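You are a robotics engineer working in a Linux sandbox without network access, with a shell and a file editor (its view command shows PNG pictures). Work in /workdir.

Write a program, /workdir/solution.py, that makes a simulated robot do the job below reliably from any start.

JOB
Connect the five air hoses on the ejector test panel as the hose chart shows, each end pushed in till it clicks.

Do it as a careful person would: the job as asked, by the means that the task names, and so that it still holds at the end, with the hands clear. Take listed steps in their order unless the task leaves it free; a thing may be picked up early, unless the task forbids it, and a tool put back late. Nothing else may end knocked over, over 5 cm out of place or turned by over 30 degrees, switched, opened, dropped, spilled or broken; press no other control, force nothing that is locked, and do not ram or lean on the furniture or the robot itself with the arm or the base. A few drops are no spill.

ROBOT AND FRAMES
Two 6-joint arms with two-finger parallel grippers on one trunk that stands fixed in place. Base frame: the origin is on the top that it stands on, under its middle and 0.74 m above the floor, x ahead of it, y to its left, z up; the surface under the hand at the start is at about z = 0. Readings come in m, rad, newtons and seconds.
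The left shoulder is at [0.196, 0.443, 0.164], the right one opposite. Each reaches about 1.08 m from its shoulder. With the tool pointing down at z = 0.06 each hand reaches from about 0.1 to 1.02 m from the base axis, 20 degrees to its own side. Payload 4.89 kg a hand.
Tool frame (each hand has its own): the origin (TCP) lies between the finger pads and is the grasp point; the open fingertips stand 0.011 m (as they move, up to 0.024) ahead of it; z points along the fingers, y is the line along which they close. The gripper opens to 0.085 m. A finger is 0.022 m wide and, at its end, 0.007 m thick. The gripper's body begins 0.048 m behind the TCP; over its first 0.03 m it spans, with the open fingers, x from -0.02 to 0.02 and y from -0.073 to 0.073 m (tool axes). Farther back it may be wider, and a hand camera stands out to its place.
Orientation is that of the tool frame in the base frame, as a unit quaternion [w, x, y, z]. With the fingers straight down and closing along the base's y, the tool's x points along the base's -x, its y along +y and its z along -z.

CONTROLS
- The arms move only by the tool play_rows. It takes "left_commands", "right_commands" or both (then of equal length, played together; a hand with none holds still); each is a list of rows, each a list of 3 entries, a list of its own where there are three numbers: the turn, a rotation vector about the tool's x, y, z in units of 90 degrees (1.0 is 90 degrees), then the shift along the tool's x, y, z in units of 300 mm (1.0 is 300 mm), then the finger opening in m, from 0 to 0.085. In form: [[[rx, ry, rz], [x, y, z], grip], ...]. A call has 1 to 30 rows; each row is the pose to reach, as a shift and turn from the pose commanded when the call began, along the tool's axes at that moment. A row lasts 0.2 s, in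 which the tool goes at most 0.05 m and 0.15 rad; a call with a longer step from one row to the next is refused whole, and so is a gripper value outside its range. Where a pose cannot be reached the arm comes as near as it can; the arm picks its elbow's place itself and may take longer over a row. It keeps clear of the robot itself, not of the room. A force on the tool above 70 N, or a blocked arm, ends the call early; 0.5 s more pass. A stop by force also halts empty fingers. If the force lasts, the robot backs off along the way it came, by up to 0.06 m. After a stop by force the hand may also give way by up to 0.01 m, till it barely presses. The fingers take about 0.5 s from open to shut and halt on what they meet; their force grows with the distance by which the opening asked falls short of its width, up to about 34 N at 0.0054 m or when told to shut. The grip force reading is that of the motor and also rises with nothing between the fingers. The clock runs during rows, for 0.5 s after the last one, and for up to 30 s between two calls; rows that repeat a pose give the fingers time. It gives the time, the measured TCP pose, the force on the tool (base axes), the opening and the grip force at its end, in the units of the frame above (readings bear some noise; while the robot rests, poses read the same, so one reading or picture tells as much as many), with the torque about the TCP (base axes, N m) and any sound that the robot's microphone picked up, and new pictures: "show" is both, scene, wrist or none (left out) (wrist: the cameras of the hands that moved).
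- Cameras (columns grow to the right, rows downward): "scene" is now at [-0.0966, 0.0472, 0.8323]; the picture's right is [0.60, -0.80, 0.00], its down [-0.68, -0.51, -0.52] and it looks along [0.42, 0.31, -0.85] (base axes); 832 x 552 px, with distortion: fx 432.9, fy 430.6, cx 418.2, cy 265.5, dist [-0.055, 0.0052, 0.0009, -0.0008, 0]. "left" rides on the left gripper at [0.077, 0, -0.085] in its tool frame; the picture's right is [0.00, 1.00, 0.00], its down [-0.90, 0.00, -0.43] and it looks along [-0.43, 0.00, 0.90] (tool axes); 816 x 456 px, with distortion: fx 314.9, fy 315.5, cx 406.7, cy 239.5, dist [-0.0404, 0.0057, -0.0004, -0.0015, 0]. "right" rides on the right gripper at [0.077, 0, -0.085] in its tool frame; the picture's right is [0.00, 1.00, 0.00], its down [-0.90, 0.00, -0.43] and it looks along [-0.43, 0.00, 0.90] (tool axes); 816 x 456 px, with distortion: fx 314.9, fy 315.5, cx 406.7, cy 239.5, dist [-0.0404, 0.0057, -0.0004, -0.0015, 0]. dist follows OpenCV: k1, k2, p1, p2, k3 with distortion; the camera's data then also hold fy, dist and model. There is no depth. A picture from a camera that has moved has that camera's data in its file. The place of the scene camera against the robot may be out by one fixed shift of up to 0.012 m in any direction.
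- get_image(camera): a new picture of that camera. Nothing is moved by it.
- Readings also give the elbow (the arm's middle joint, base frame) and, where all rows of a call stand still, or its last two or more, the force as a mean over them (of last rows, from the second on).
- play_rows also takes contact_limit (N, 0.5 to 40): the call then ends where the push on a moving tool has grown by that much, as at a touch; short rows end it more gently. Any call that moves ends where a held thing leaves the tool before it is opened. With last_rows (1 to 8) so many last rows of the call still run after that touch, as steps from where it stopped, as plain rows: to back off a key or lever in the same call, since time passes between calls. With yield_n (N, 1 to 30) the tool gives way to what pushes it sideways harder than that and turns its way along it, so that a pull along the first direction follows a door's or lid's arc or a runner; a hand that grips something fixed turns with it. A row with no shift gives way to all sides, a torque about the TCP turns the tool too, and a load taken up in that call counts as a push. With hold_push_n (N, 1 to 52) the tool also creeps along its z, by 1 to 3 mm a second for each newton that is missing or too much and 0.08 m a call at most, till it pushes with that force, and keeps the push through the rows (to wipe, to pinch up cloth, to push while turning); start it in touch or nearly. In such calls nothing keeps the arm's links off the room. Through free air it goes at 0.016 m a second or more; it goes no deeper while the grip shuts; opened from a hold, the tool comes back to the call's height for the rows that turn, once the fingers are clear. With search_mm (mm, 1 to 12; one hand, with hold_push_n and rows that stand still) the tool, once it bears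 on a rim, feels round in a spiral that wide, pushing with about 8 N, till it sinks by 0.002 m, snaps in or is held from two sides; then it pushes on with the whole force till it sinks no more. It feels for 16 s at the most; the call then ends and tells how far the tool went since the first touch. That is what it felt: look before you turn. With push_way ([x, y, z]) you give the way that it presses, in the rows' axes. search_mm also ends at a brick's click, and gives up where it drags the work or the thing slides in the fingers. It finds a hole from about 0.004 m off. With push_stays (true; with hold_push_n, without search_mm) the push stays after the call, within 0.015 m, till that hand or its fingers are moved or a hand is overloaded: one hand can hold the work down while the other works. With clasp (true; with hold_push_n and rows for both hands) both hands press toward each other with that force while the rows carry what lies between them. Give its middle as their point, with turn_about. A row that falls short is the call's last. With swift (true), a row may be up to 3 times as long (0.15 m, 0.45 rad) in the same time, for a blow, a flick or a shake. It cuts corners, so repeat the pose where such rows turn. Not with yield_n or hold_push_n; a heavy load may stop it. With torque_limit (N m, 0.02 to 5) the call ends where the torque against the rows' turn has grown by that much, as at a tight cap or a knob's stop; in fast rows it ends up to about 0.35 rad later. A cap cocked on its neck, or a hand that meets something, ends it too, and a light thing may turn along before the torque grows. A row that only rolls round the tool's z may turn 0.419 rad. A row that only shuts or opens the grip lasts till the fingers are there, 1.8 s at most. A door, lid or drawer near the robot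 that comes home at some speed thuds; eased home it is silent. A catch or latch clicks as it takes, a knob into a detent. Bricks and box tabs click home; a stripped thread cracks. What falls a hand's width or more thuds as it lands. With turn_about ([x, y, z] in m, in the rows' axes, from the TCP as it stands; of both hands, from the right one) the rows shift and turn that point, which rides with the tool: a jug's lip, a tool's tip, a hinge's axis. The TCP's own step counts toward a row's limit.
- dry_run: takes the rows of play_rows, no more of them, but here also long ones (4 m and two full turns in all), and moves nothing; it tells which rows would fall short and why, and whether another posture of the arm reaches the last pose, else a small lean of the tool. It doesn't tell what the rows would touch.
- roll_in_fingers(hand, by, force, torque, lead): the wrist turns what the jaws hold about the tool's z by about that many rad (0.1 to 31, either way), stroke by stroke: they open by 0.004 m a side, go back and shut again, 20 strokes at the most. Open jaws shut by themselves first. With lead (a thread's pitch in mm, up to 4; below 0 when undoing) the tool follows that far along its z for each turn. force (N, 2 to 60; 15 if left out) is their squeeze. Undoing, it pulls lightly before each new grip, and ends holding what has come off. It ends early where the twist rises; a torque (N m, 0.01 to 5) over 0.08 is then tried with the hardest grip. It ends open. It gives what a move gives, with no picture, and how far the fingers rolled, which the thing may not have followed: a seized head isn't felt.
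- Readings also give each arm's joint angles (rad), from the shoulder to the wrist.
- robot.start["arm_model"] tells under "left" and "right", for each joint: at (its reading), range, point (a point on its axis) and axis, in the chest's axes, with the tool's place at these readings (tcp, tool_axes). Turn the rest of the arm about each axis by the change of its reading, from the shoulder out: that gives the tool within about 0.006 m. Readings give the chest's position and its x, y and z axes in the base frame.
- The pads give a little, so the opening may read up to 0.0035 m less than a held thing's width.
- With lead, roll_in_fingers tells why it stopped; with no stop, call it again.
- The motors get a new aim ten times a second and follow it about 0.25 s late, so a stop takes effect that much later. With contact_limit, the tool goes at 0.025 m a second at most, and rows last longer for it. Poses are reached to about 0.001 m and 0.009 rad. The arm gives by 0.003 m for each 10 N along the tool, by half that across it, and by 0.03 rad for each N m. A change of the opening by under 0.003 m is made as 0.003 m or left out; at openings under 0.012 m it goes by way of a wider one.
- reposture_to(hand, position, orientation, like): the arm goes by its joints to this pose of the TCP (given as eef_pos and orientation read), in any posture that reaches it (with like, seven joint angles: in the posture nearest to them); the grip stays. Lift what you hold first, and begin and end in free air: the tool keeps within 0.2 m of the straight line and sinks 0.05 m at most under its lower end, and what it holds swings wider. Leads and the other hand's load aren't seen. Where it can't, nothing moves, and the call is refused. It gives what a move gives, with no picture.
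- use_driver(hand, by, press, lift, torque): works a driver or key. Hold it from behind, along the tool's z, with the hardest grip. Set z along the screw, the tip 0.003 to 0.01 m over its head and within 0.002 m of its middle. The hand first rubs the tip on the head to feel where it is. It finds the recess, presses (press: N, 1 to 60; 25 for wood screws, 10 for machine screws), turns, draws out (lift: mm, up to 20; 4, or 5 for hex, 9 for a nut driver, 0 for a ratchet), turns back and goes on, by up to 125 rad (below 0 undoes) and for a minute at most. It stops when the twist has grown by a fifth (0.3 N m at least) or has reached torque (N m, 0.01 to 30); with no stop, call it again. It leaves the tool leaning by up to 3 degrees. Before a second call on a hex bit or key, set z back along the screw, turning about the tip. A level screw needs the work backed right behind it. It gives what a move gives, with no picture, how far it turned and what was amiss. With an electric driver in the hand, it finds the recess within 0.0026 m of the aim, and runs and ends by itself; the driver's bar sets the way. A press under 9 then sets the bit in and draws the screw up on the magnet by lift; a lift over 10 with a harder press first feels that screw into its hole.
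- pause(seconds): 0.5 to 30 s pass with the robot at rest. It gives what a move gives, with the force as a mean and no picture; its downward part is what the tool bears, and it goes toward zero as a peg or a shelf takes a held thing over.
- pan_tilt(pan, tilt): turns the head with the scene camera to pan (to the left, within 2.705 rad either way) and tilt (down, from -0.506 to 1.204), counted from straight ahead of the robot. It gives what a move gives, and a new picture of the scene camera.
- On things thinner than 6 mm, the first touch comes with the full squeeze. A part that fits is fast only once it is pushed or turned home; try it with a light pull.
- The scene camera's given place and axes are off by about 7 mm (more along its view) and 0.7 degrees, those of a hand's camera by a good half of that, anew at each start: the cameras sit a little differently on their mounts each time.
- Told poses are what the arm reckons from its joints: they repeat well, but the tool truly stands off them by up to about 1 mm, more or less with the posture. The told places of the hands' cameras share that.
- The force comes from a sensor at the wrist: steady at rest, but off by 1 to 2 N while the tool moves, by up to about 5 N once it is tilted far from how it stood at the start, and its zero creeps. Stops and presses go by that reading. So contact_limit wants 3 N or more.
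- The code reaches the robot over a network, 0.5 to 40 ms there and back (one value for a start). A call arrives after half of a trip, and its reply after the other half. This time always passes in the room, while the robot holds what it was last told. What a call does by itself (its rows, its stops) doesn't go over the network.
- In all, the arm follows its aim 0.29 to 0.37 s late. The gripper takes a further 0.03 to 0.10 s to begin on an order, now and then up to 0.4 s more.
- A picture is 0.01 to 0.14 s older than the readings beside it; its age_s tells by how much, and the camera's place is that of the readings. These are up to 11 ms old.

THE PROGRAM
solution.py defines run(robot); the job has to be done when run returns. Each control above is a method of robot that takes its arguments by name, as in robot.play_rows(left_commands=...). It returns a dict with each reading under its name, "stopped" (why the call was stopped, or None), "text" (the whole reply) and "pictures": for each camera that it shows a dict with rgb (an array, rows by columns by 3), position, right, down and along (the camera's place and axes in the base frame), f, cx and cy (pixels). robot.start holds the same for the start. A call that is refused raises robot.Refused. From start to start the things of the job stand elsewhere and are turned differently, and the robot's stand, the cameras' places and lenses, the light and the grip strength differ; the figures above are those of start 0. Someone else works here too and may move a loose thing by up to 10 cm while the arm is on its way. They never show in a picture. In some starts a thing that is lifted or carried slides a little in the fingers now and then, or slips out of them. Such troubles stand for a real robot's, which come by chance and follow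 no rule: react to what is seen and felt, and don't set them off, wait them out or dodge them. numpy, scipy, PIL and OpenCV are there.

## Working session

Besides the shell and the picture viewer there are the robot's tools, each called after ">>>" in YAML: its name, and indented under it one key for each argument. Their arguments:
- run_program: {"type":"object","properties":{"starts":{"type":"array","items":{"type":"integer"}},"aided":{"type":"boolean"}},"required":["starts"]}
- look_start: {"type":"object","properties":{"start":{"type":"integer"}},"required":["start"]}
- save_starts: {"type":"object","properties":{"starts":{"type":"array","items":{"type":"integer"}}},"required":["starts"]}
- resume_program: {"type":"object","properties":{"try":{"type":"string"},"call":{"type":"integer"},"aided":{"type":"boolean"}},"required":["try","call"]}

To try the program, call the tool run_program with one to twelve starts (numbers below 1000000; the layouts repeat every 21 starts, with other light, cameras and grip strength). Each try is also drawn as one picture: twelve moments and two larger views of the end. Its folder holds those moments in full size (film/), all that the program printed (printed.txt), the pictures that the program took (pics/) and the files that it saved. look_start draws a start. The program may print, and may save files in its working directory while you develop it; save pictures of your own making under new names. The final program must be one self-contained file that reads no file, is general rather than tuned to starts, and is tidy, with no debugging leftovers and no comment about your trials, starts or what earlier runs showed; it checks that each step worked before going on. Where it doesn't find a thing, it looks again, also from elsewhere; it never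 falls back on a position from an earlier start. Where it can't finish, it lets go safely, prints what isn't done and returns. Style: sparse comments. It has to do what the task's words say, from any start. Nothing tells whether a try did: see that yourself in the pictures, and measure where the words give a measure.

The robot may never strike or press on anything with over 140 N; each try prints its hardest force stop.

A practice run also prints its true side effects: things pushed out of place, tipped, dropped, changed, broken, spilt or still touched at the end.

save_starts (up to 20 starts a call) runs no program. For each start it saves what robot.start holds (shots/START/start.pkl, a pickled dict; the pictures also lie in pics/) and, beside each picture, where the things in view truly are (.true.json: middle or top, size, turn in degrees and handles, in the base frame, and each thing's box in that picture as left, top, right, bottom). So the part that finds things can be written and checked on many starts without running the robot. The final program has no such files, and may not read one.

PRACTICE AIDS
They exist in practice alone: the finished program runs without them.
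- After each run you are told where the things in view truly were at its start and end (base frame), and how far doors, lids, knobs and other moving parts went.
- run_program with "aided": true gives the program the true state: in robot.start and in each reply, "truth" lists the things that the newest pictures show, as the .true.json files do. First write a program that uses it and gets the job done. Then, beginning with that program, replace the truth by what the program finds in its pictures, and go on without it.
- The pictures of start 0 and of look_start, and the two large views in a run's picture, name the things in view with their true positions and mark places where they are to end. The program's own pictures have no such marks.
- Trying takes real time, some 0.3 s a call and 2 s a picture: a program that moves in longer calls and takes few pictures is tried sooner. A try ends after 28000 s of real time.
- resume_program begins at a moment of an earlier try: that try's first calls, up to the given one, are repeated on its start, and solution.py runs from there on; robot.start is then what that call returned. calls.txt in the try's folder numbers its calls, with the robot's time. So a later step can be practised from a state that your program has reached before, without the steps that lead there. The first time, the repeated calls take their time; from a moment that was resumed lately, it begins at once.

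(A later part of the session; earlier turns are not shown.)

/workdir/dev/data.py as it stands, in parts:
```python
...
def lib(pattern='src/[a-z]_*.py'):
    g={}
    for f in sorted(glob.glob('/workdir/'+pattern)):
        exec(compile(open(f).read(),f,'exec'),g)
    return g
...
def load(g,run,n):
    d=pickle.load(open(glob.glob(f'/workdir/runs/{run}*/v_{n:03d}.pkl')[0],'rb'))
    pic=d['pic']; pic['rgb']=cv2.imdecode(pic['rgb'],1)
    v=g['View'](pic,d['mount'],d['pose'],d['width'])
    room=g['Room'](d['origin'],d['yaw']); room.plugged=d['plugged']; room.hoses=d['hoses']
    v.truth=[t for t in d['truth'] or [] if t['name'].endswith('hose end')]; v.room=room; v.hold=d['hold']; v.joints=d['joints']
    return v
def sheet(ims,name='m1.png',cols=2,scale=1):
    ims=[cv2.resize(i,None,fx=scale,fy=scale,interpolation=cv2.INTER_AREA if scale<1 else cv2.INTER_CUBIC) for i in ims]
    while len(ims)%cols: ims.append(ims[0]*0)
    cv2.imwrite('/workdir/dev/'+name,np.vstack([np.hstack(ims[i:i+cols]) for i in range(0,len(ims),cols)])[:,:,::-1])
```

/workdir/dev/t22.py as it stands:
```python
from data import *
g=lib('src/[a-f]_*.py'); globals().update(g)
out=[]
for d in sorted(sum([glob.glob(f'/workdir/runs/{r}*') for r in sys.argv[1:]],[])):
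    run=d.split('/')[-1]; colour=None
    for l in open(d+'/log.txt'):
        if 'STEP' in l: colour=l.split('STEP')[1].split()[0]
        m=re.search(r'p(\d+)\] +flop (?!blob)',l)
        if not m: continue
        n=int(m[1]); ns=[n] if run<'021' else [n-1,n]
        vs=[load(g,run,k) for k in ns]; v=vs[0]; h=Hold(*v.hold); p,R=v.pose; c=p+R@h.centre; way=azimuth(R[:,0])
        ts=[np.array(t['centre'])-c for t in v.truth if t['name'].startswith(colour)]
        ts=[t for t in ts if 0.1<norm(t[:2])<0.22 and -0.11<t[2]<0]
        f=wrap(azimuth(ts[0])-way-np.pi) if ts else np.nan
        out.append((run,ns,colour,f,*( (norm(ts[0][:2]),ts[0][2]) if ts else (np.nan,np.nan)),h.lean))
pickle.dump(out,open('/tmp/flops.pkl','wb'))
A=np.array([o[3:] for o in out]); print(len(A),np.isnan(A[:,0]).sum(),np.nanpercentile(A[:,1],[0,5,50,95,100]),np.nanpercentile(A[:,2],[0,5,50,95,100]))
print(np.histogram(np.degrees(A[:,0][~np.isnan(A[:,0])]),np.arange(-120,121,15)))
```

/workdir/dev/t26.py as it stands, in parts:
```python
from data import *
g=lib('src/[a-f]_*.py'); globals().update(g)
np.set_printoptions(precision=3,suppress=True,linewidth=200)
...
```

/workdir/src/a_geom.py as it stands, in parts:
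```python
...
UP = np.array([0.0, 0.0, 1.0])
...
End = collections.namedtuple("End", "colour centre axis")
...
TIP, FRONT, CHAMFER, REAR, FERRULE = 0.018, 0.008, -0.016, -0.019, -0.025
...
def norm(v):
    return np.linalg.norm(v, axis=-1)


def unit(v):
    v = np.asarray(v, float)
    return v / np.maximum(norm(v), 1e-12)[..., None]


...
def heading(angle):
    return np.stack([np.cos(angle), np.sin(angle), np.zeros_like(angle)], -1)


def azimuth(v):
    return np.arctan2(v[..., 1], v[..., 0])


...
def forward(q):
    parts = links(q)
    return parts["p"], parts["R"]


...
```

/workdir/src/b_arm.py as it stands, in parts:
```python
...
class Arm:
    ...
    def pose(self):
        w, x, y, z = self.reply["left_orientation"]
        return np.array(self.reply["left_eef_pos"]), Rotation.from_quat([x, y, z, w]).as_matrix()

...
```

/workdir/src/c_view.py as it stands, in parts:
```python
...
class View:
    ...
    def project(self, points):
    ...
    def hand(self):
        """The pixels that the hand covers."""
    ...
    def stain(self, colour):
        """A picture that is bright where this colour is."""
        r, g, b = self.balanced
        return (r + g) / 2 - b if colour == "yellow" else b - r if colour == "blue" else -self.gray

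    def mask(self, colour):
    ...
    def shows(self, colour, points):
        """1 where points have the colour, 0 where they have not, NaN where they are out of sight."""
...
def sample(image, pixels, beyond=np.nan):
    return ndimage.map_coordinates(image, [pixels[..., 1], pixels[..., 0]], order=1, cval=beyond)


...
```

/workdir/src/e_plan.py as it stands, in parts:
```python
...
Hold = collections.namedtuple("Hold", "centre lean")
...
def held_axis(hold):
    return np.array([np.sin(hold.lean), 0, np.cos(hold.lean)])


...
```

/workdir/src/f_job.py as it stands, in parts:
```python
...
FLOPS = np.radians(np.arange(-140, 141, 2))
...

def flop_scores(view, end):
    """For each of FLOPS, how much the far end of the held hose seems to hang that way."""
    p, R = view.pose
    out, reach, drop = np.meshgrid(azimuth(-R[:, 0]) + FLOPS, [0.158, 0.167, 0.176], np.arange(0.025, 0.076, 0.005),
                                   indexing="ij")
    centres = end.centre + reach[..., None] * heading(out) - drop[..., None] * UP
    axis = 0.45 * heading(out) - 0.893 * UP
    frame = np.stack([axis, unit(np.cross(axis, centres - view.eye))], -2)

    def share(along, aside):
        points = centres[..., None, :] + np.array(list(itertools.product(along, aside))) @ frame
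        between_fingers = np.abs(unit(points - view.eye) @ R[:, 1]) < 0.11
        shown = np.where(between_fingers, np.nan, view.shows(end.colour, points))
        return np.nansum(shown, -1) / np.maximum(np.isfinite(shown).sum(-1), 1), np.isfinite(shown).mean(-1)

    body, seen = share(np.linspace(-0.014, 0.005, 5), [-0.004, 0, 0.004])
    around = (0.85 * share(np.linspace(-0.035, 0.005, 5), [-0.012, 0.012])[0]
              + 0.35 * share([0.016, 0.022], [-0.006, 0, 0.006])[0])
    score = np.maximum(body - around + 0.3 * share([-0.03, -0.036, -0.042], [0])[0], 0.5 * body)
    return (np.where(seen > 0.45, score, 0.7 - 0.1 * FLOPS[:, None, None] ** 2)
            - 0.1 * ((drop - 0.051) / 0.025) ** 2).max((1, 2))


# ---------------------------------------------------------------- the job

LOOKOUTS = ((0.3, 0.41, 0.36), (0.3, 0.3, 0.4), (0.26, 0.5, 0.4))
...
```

```bash
cd /workdir/dev; export OMP_NUM_THREADS=1; cat > t25.py <<'E'
from data import *
g=lib('src/[a-f]_*.py'); globals().update(g)
ims=[]
for run,n,c in [('023_start12',101,'blue'),('023_start12',103,'blue'),('023_start12',117,'blue'),('023_start12',142,'black'),('023_start12',144,'black'),('023_start12',148,'black')]:
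    v=load(g,run,n); im=v.rgb.copy()
    cv2.putText(im,f'{run} {n}',(5,25),0,0.9,(255,0,255),2)
    m=v.mask(c); im[m^ndimage.binary_erosion(m)]=(255,0,0)
    ims.append(im)
sheet(ims,cols=2,scale=1)
E
python t25.py
```

```text
(no output)
```

View /workdir/dev/m1.png

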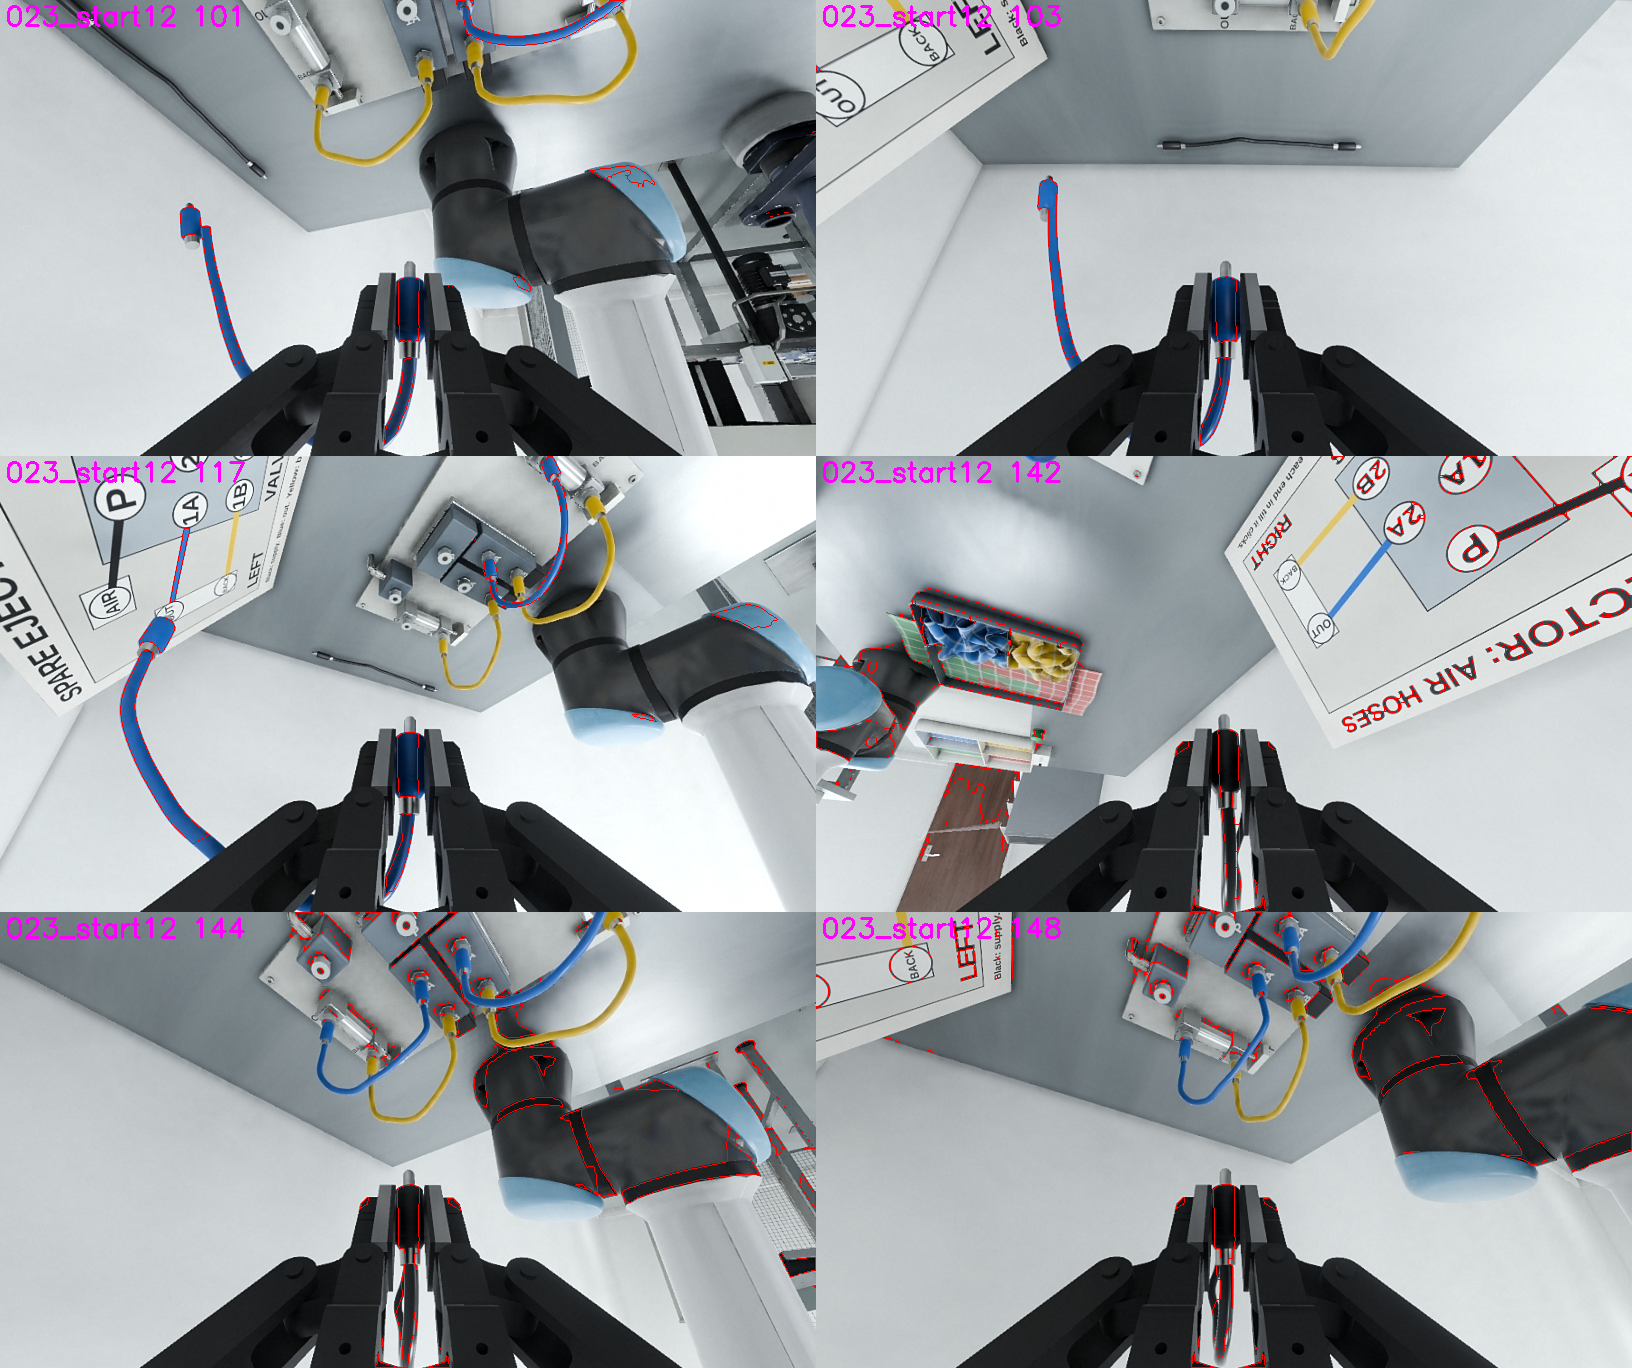

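```bash
cd /workdir; export OMP_NUM_THREADS=1; python - <<'E'
s=open('src/f_job.py').read()
a=s.index('def flop_scores'); b=s.index('# ---------------------------------------------------------------- the job')
s=s[:a]+'''def flop_scores(view, end):
    """For each of FLOPS, how much the far end of the held hose seems to hang that way."""
    R, covered = view.pose[1], cv2.dilate(view.hand.astype(np.float32), np.ones((13, 13)))
    out, reach, drop = np.meshgrid(azimuth(-R[:, 0]) + FLOPS, np.arange(0.14, 0.181, 0.01),
                                   np.arange(0.02, 0.091, 0.005), indexing="ij")
    centres = end.centre + reach[..., None] * heading(out) - drop[..., None] * UP
    axis = 0.45 * heading(out) - 0.893 * UP
    frame = np.stack([axis, unit(np.cross(axis, centres - view.eye))], -2)

    def share(along, aside):
        points = centres[..., None, :] + np.array(list(itertools.product(along, aside))) @ frame
        hidden = (np.abs(unit(points - view.eye) @ R[:, 1]) < 0.11) | (sample(covered, view.project(points)) > 0)
        shown = np.where(hidden, np.nan, view.shows(end.colour, points))
        return np.nansum(shown, -1) / np.maximum(np.isfinite(shown).sum(-1), 1), np.isfinite(shown).mean(-1)

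    body, seen = share(np.linspace(-0.014, 0.005, 5), [-0.004, 0, 0.004])
    flanks = [share(np.linspace(-0.025, 0.005, 5), [aside])[0] for aside in (-0.013, 0.013)]
    tail = np.max([share([-0.032, -0.04, -0.048], [aside])[0] for aside in (-0.004, 0, 0.004)], 0)
    score = np.maximum(body + 0.3 * tail - np.maximum(*flanks) - 0.5 * share([0.016, 0.022], [-0.006, 0.006])[0],
                       0.5 * body)
    return (np.where(seen > 0.45, score, 0.7 - 0.1 * FLOPS[:, None, None] ** 2)
            - 0.08 * ((drop - 0.051) / 0.025) ** 2 - 0.08 * ((reach - 0.167) / 0.02) ** 2).max((1, 2))


'''+s[b:]
open('src/f_job.py','w').write(s)
E
cd dev; sed -i "s/ns=\[n\] if run<'021' else \[n-1,n\]/ns=[n] if run<'021' else [n-1,n]/; s/vs=\[load(g,run,k) for k in ns\]; v=vs\[0\]/vs=[load(g,run,k) for k in ns]; v=vs[0 if run<'023' else -1]/" t22.py; python t22.py 016 017 021 023; cat > t24.py <<'E'
from data import *
import time
g=lib('src/[a-f]_*.py'); globals().update(g)
L=pickle.load(open('/tmp/flops.pkl','rb'))
res=[]; t0=time.time()
for l in L:
    if l[0]<'023' and l[2]!='black': continue
    S=[]
    for n in l[1]:
        v=load(g,l[0],n); h=Hold(*v.hold); p,R=v.pose; c=p+R@h.centre
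        S.append(flop_scores(v,End(l[2],c,-UP)))
    belief=(S[0]-((FLOPS[:,None]-FLOPS)/0.5)**2).max(1)+S[-1]
    f=np.degrees(FLOPS[belief.argmax()]); t=np.degrees(l[3])
    res.append(abs(f-t))
    if not abs(f-t)<10 or (belief.max()<2 and f!=0): print(l[0],n,l[2],'true %.0f est %.0f %.2f'%(t,f,belief.max()),[(round(np.degrees(FLOPS[s.argmax()])),round(s.max(),2)) for s in S])
print(len(res),np.nanpercentile(res,[50,90,95]),time.time()-t0)
E
python t24.py
```

```text
235 7 [0.13310722 0.15196233 0.16651275 0.1751979  0.18026648] [-0.0990072  -0.07546376 -0.05277511 -0.02909145 -0.02097197]
(array([ 0,  0,  9, 33, 14, 18, 10, 13, 26, 30, 22, 26, 18,  7,  1,  0]), array([-120, -105,  -90,  -75,  -60,  -45,  -30,  -15,    0,   15,   30,
         45,   60,   75,   90,  105,  120]))
016_start1 126 black true 23 est -20 2.03 [(-20, np.float64(1.01))]
017_start4 111 black true 24 est -122 1.99 [(-122, np.float64(0.99))]
017_start4 112 black true nan est 0 1.40 [(0, np.float64(0.7))]
017_start4 113 black true 11 est -16 1.74 [(-16, np.float64(0.87))]
017_start4 114 black true 9 est -94 1.40 [(-94, np.float64(0.7))]
017_start5 123 black true 13 est 0 1.40 [(0, np.float64(0.7))]
017_start5 124 black true -7 est 102 1.91 [(102, np.float64(0.96))]
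017_start5 125 black true 6 est -16 1.68 [(-16, np.float64(0.84))]
017_start5 126 black true 5 est -48 1.78 [(-48, np.float64(0.89))]
021_start7 123 black true 18 est 22 1.89 [(18, np.float64(0.94)), (22, np.float64(0.96))]
021_start7 127 black true 13 est 12 1.64 [(12, np.float64(0.94)), (0, np.float64(0.7))]
023_start12 17 yellow true 12 est 28 1.80 [(30, np.float64(1.15)), (0, np.float64(0.7))]
023_start12 101 blue true -71 est -70 1.84 [(-56, np.float64(0.96)), (-70, np.float64(1.02))]
023_start12 103 blue true -69 est -60 1.56 [(-76, np.float64(0.89)), (-54, np.float64(0.96))]
023_start12 117 blue true -85 est -78 1.88 [(-80, np.float64(0.94)), (-78, np.float64(0.95))]
023_start12 119 blue true -85 est -78 1.78 [(-80, np.float64(0.84)), (-78, np.float64(0.95))]
023_start12 142 black true nan est -90 1.77 [(-86, np.float64(1.03)), (-90, np.float64(0.76))]
023_start12 144 black true nan est 0 1.40 [(108, np.float64(0.78)), (0, np.float64(0.7))]
023_start12 146 black true nan est 0 1.40 [(-78, np.float64(0.71)), (-104, np.float64(0.76))]
023_start12 148 black true nan est 0 1.40 [(0, np.float64(0.7)), (0, np.float64(0.7))]
023_start12 159 black true 12 est 0 1.40 [(-70, np.float64(0.8)), (-104, np.float64(0.82))]
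023_start12 161 black true 12 est 12 1.49 [(12, np.float64(0.79)), (-102, np.float64(0.87))]
023_start20 15 yellow true 23 est 22 1.74 [(22, np.float64(0.75)), (22, np.float64(1.0))]
023_start20 17 yellow true 22 est 22 1.96 [(20, np.float64(0.99)), (22, np.float64(0.97))]
023_start5 42 yellow true -22 est -22 1.98 [(-24, np.float64(1.0)), (-22, np.float64(0.99))]
023_start5 44 yellow true -22 est -22 1.67 [(0, np.float64(0.7)), (-22, np.float64(0.99))]
023_start5 125 black true 50 est 52 2.00 [(50, np.float64(1.23)), (-16, np.float64(0.85))]
91 [ 1.28442589 12.26956707 39.08473722] 20.770728588104248
```

```bash
cd /workdir/dev; export OMP_NUM_THREADS=1; cat > t27.py <<'E'
from data import *
g=lib('src/[a-f]_*.py'); globals().update(g)
L=pickle.load(open('/tmp/flops.pkl','rb'))
rows=[]
for l in L:
    v=load(g,l[0],l[1][-1]); h=Hold(*v.hold); p,R=v.pose; c=p+R@h.centre; ax=R@held_axis(h)
    ys=np.linspace(-0.006,0.006,49)
    def prof(ss):
        pts=c+np.array(ss)[:,None,None]*ax+ys[:,None]*R[:,1]
        st=v.stain(l[2]); 
        return sample(st,v.project(pts)).mean(0)
    f=[]
    for ss in ([-0.028,-0.030],[-0.04,-0.042],[-0.046,-0.048]):
        pr=ndimage.uniform_filter1d(prof(ss),15,mode='nearest'); f.append(1000*ys[pr.argmax()])
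    rows.append((np.degrees(l[3]),*f,l[2]=='black',h.lean))
A=np.array(rows,float); A=A[np.isfinite(A[:,0])]
import matplotlib; matplotlib.use('Agg'); import matplotlib.pyplot as plt
fig,a=plt.subplots(1,3,figsize=(14,4))
for k in range(3): a[k].scatter(A[:,0],A[:,k+1],c=np.where(A[:,4]>0,'k','orange'),s=10)
plt.savefig('m1.png')
E
python t27.py
```

```text
Traceback (most recent call last):
  File "/workdir/dev/t27.py", line 17, in <module>
    import matplotlib; matplotlib.use('Agg'); import matplotlib.pyplot as plt
    ^^^^^^^^^^^^^^^^^
ModuleNotFoundError: No module named 'matplotlib'
```

View /workdir/dev/m1.png

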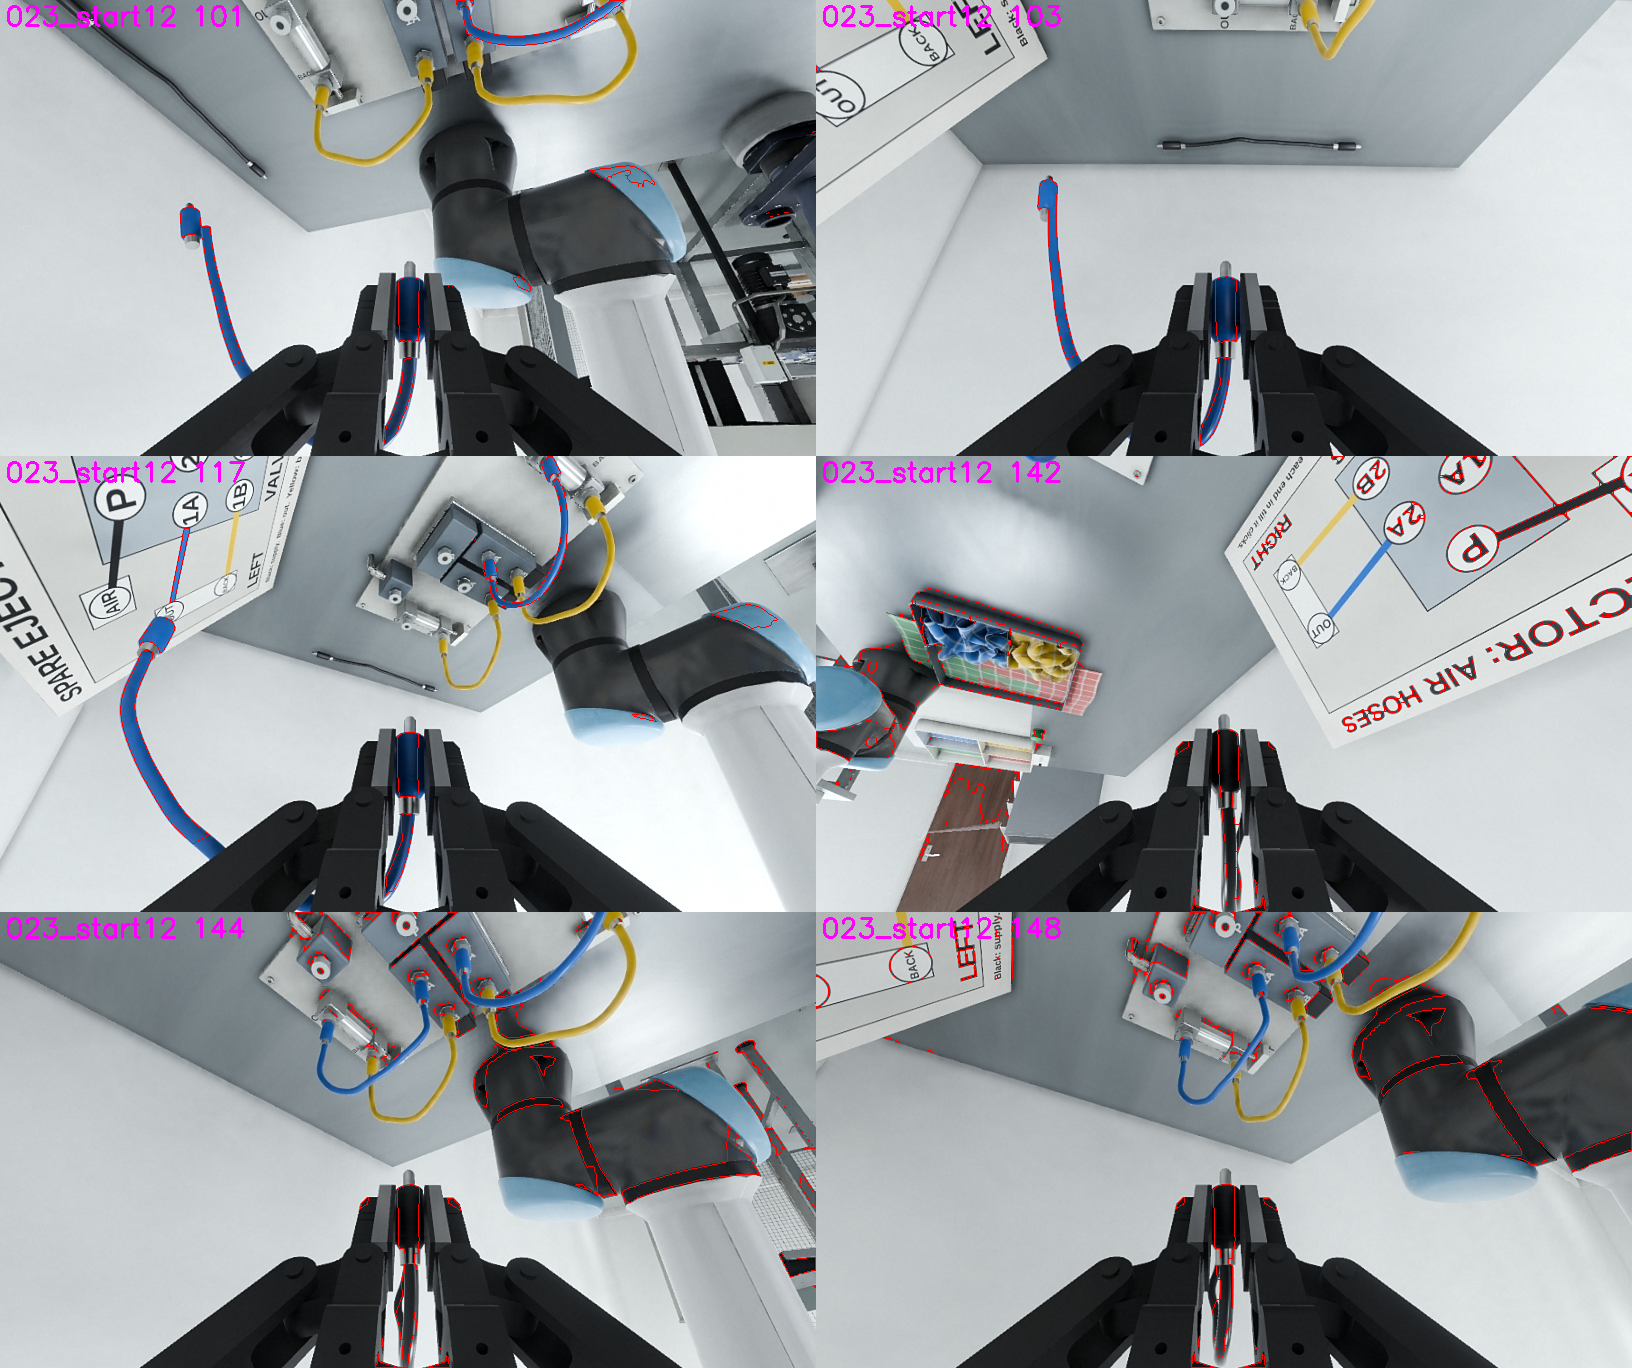

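```bash
cd /workdir/dev; export OMP_NUM_THREADS=1; sed -i '/matplotlib/,$d' t27.py; cat >> t27.py <<'E'
np.set_printoptions(precision=1,suppress=True,linewidth=200)
for blk in (0,1):
  B=A[A[:,4]==blk]
  for lo in range(-100,100,25):
    m=(B[:,0]>=lo)&(B[:,0]<lo+25)
    if m.any(): print(blk,lo,m.sum(),*[np.percentile(B[m,k],[0,10,50,90,100]) for k in (1,2,3)])
E
python t27.py
```

```text
0 -100 9 [-1.7 -1.1 -0.5  0.4  0.7] [-6.  -4.8 -3.5 -1.9 -1.7] [-6.  -6.  -5.8 -4.2 -4. ]
0 -75 45 [-1.7 -1.2 -0.3  0.9  1.7] [-4.  -3.6 -2.5 -1.6 -0.3] [-6.  -6.  -5.5 -3.8 -1.7]
0 -50 24 [-1.5 -0.5  0.5  1.5  1.7] [-2.5 -1.8 -0.7  0.   0.3] [-3.8 -3.3 -2.3 -1.3 -1.3]
0 -25 17 [-6.  -2.9  0.3  1.3  1.5] [-6.  -2.  -0.3  0.4  1.3] [-3.3 -2.6 -1.3 -0.4  0.3]
0 0 35 [-2.3 -1.3  0.3  1.4  4.8] [-1.7 -0.4  1.   1.9  5.5] [-2.  -0.6  1.5  2.8  3.8]
0 25 26 [-1.  -0.9 -0.4  0.6  2.3] [0.  0.  0.9 2.  3.8] [0.5 0.7 1.9 3.2 5.5]
0 50 25 [-1.5 -0.5  0.   1.5  2.3] [1.3 1.5 2.3 3.2 4. ] [2.8 2.8 4.5 6.  6. ]
0 75 6 [0.  0.4 1.  1.7 2. ] [2.5 2.8 3.8 5.8 6. ] [5.5 5.6 6.  6.  6. ]
1 -25 2 [0.  0.  0.1 0.2 0.3] [-0.3 -0.2 -0.1 -0.   0. ] [-1.  -1.  -0.9 -0.8 -0.7]
1 0 14 [-1.  -0.7  0.   1.4  1.7] [-0.7 -0.5  0.4  2.6  6. ] [-0.7  0.   0.6  4.9  6. ]
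1 25 5 [0.3 0.7 1.5 2.4 2.5] [1.3 2.  3.5 3.6 3.8] [2.  2.7 5.  5.7 5.8]
1 50 17 [-0.5  0.   1.   2.   2.3] [-4.   1.7  3.2  4.4  5.8] [3.  4.  5.5 6.  6. ]
1 75 2 [1.  1.  1.1 1.2 1.3] [3.  3.1 3.5 3.9 4. ] [5.  5.1 5.5 5.9 6. ]
```

```bash
cd /workdir; export OMP_NUM_THREADS=1; python - <<'E'
s=open('src/f_job.py').read()
s=s.replace('''    return (np.where(seen > 0.45, score, 0.7 - 0.1 * FLOPS[:, None, None] ** 2)
            - 0.08 * ((drop - 0.051) / 0.025) ** 2 - 0.08 * ((reach - 0.167) / 0.02) ** 2).max((1, 2))
''','''    score = (np.where(seen > 0.45, score, 0.7 - 0.06 * FLOPS[:, None, None] ** 2)
             - 0.08 * ((drop - 0.051) / 0.025) ** 2 - 0.08 * ((reach - 0.167) / 0.02) ** 2)
    # The near part of the hose already bends toward the same side.
    gap = np.linspace(-0.006, 0.006, 25)
    profile = sample(view.stain(end.colour), view.project(end.centre - 0.047 * end.axis + np.outer(gap, R[:, 1])))
    bend = 210 * gap[ndimage.uniform_filter1d(profile, 7, mode="nearest").argmax()]
    return score.max((1, 2)) - np.clip(0.5 * np.abs(np.clip(FLOPS, -1.3, 1.3) - bend) - 0.2, 0, 0.4)
''')
open('src/f_job.py','w').write(s)
E
cd dev; sed -i 's/End(l\[2\],c,-UP)/End(l[2],c,R@held_axis(h))/; s/ or (belief.max()<2 and f!=0)//' t24.py; python t24.py
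cat > t28.py <<'E'
from data import *
g=lib('src/[a-f]_*.py'); globals().update(g)
np.set_printoptions(precision=3,suppress=True,linewidth=200)
def need(q,hold,pivot):
    p,R=forward(np.radians(q)); ax=R@held_axis(hold)
    E=p+R@hold.centre+(FERRULE-0.03)*ax; T=pivot+0.059*UP
    d=(T-E)@R; side=np.cross([0,1,0],held_axis(hold))
    ang=np.arctan2(abs(d[1]),-(d@side))
    return 0.055+norm(T-E), np.degrees(ang), d@held_axis(hold)
h=Hold(np.array([-0.0001,0,0.0223]),0.6107); piv=np.array([0.345,0.268,0.054])
for q in ([-19,10,141,160,66,-137],[-10,7,137,153,79,-92],[-1,8,134,150,93,-40],[8,8,130,146,107,12],[11,8,130,147,112,28]): print(need(q,h,piv))
E
python t28.py
```

```text
017_start4 112 black true nan est 0 1.40 [(0, np.float64(0.7))]
017_start4 113 black true 11 est 102 1.01 [(102, np.float64(0.5))]
017_start5 123 black true 13 est 0 1.40 [(0, np.float64(0.7))]
017_start5 125 black true 6 est -16 1.68 [(-16, np.float64(0.84))]
023_start12 17 yellow true 12 est 28 1.81 [(30, np.float64(1.15)), (2, np.float64(0.7))]
023_start12 142 black true nan est 0 1.40 [(0, np.float64(0.7)), (0, np.float64(0.7))]
023_start12 144 black true nan est 0 1.40 [(0, np.float64(0.7)), (0, np.float64(0.7))]
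023_start12 146 black true nan est 0 1.40 [(0, np.float64(0.7)), (0, np.float64(0.7))]
023_start12 148 black true nan est 0 1.40 [(0, np.float64(0.7)), (0, np.float64(0.7))]
023_start12 159 black true 12 est 0 1.40 [(0, np.float64(0.7)), (0, np.float64(0.7))]
91 [ 1.3101098   7.50167834 11.01576739] 20.714309453964233
(np.float64(0.21317171077143793), np.float64(53.65604225452009), np.float64(-0.12510591613286443))
(np.float64(0.2174681493553868), np.float64(100.19097121044621), np.float64(-0.05457738331656292))
(np.float64(0.23149926223850958), np.float64(139.367251212685), np.float64(0.017709892812529646))
(np.float64(0.23801703948897762), np.float64(179.67417735410373), np.float64(0.06582500428311319))
(np.float64(0.23428843858754475), np.float64(166.25164706208145), np.float64(0.06370081245774666))
```

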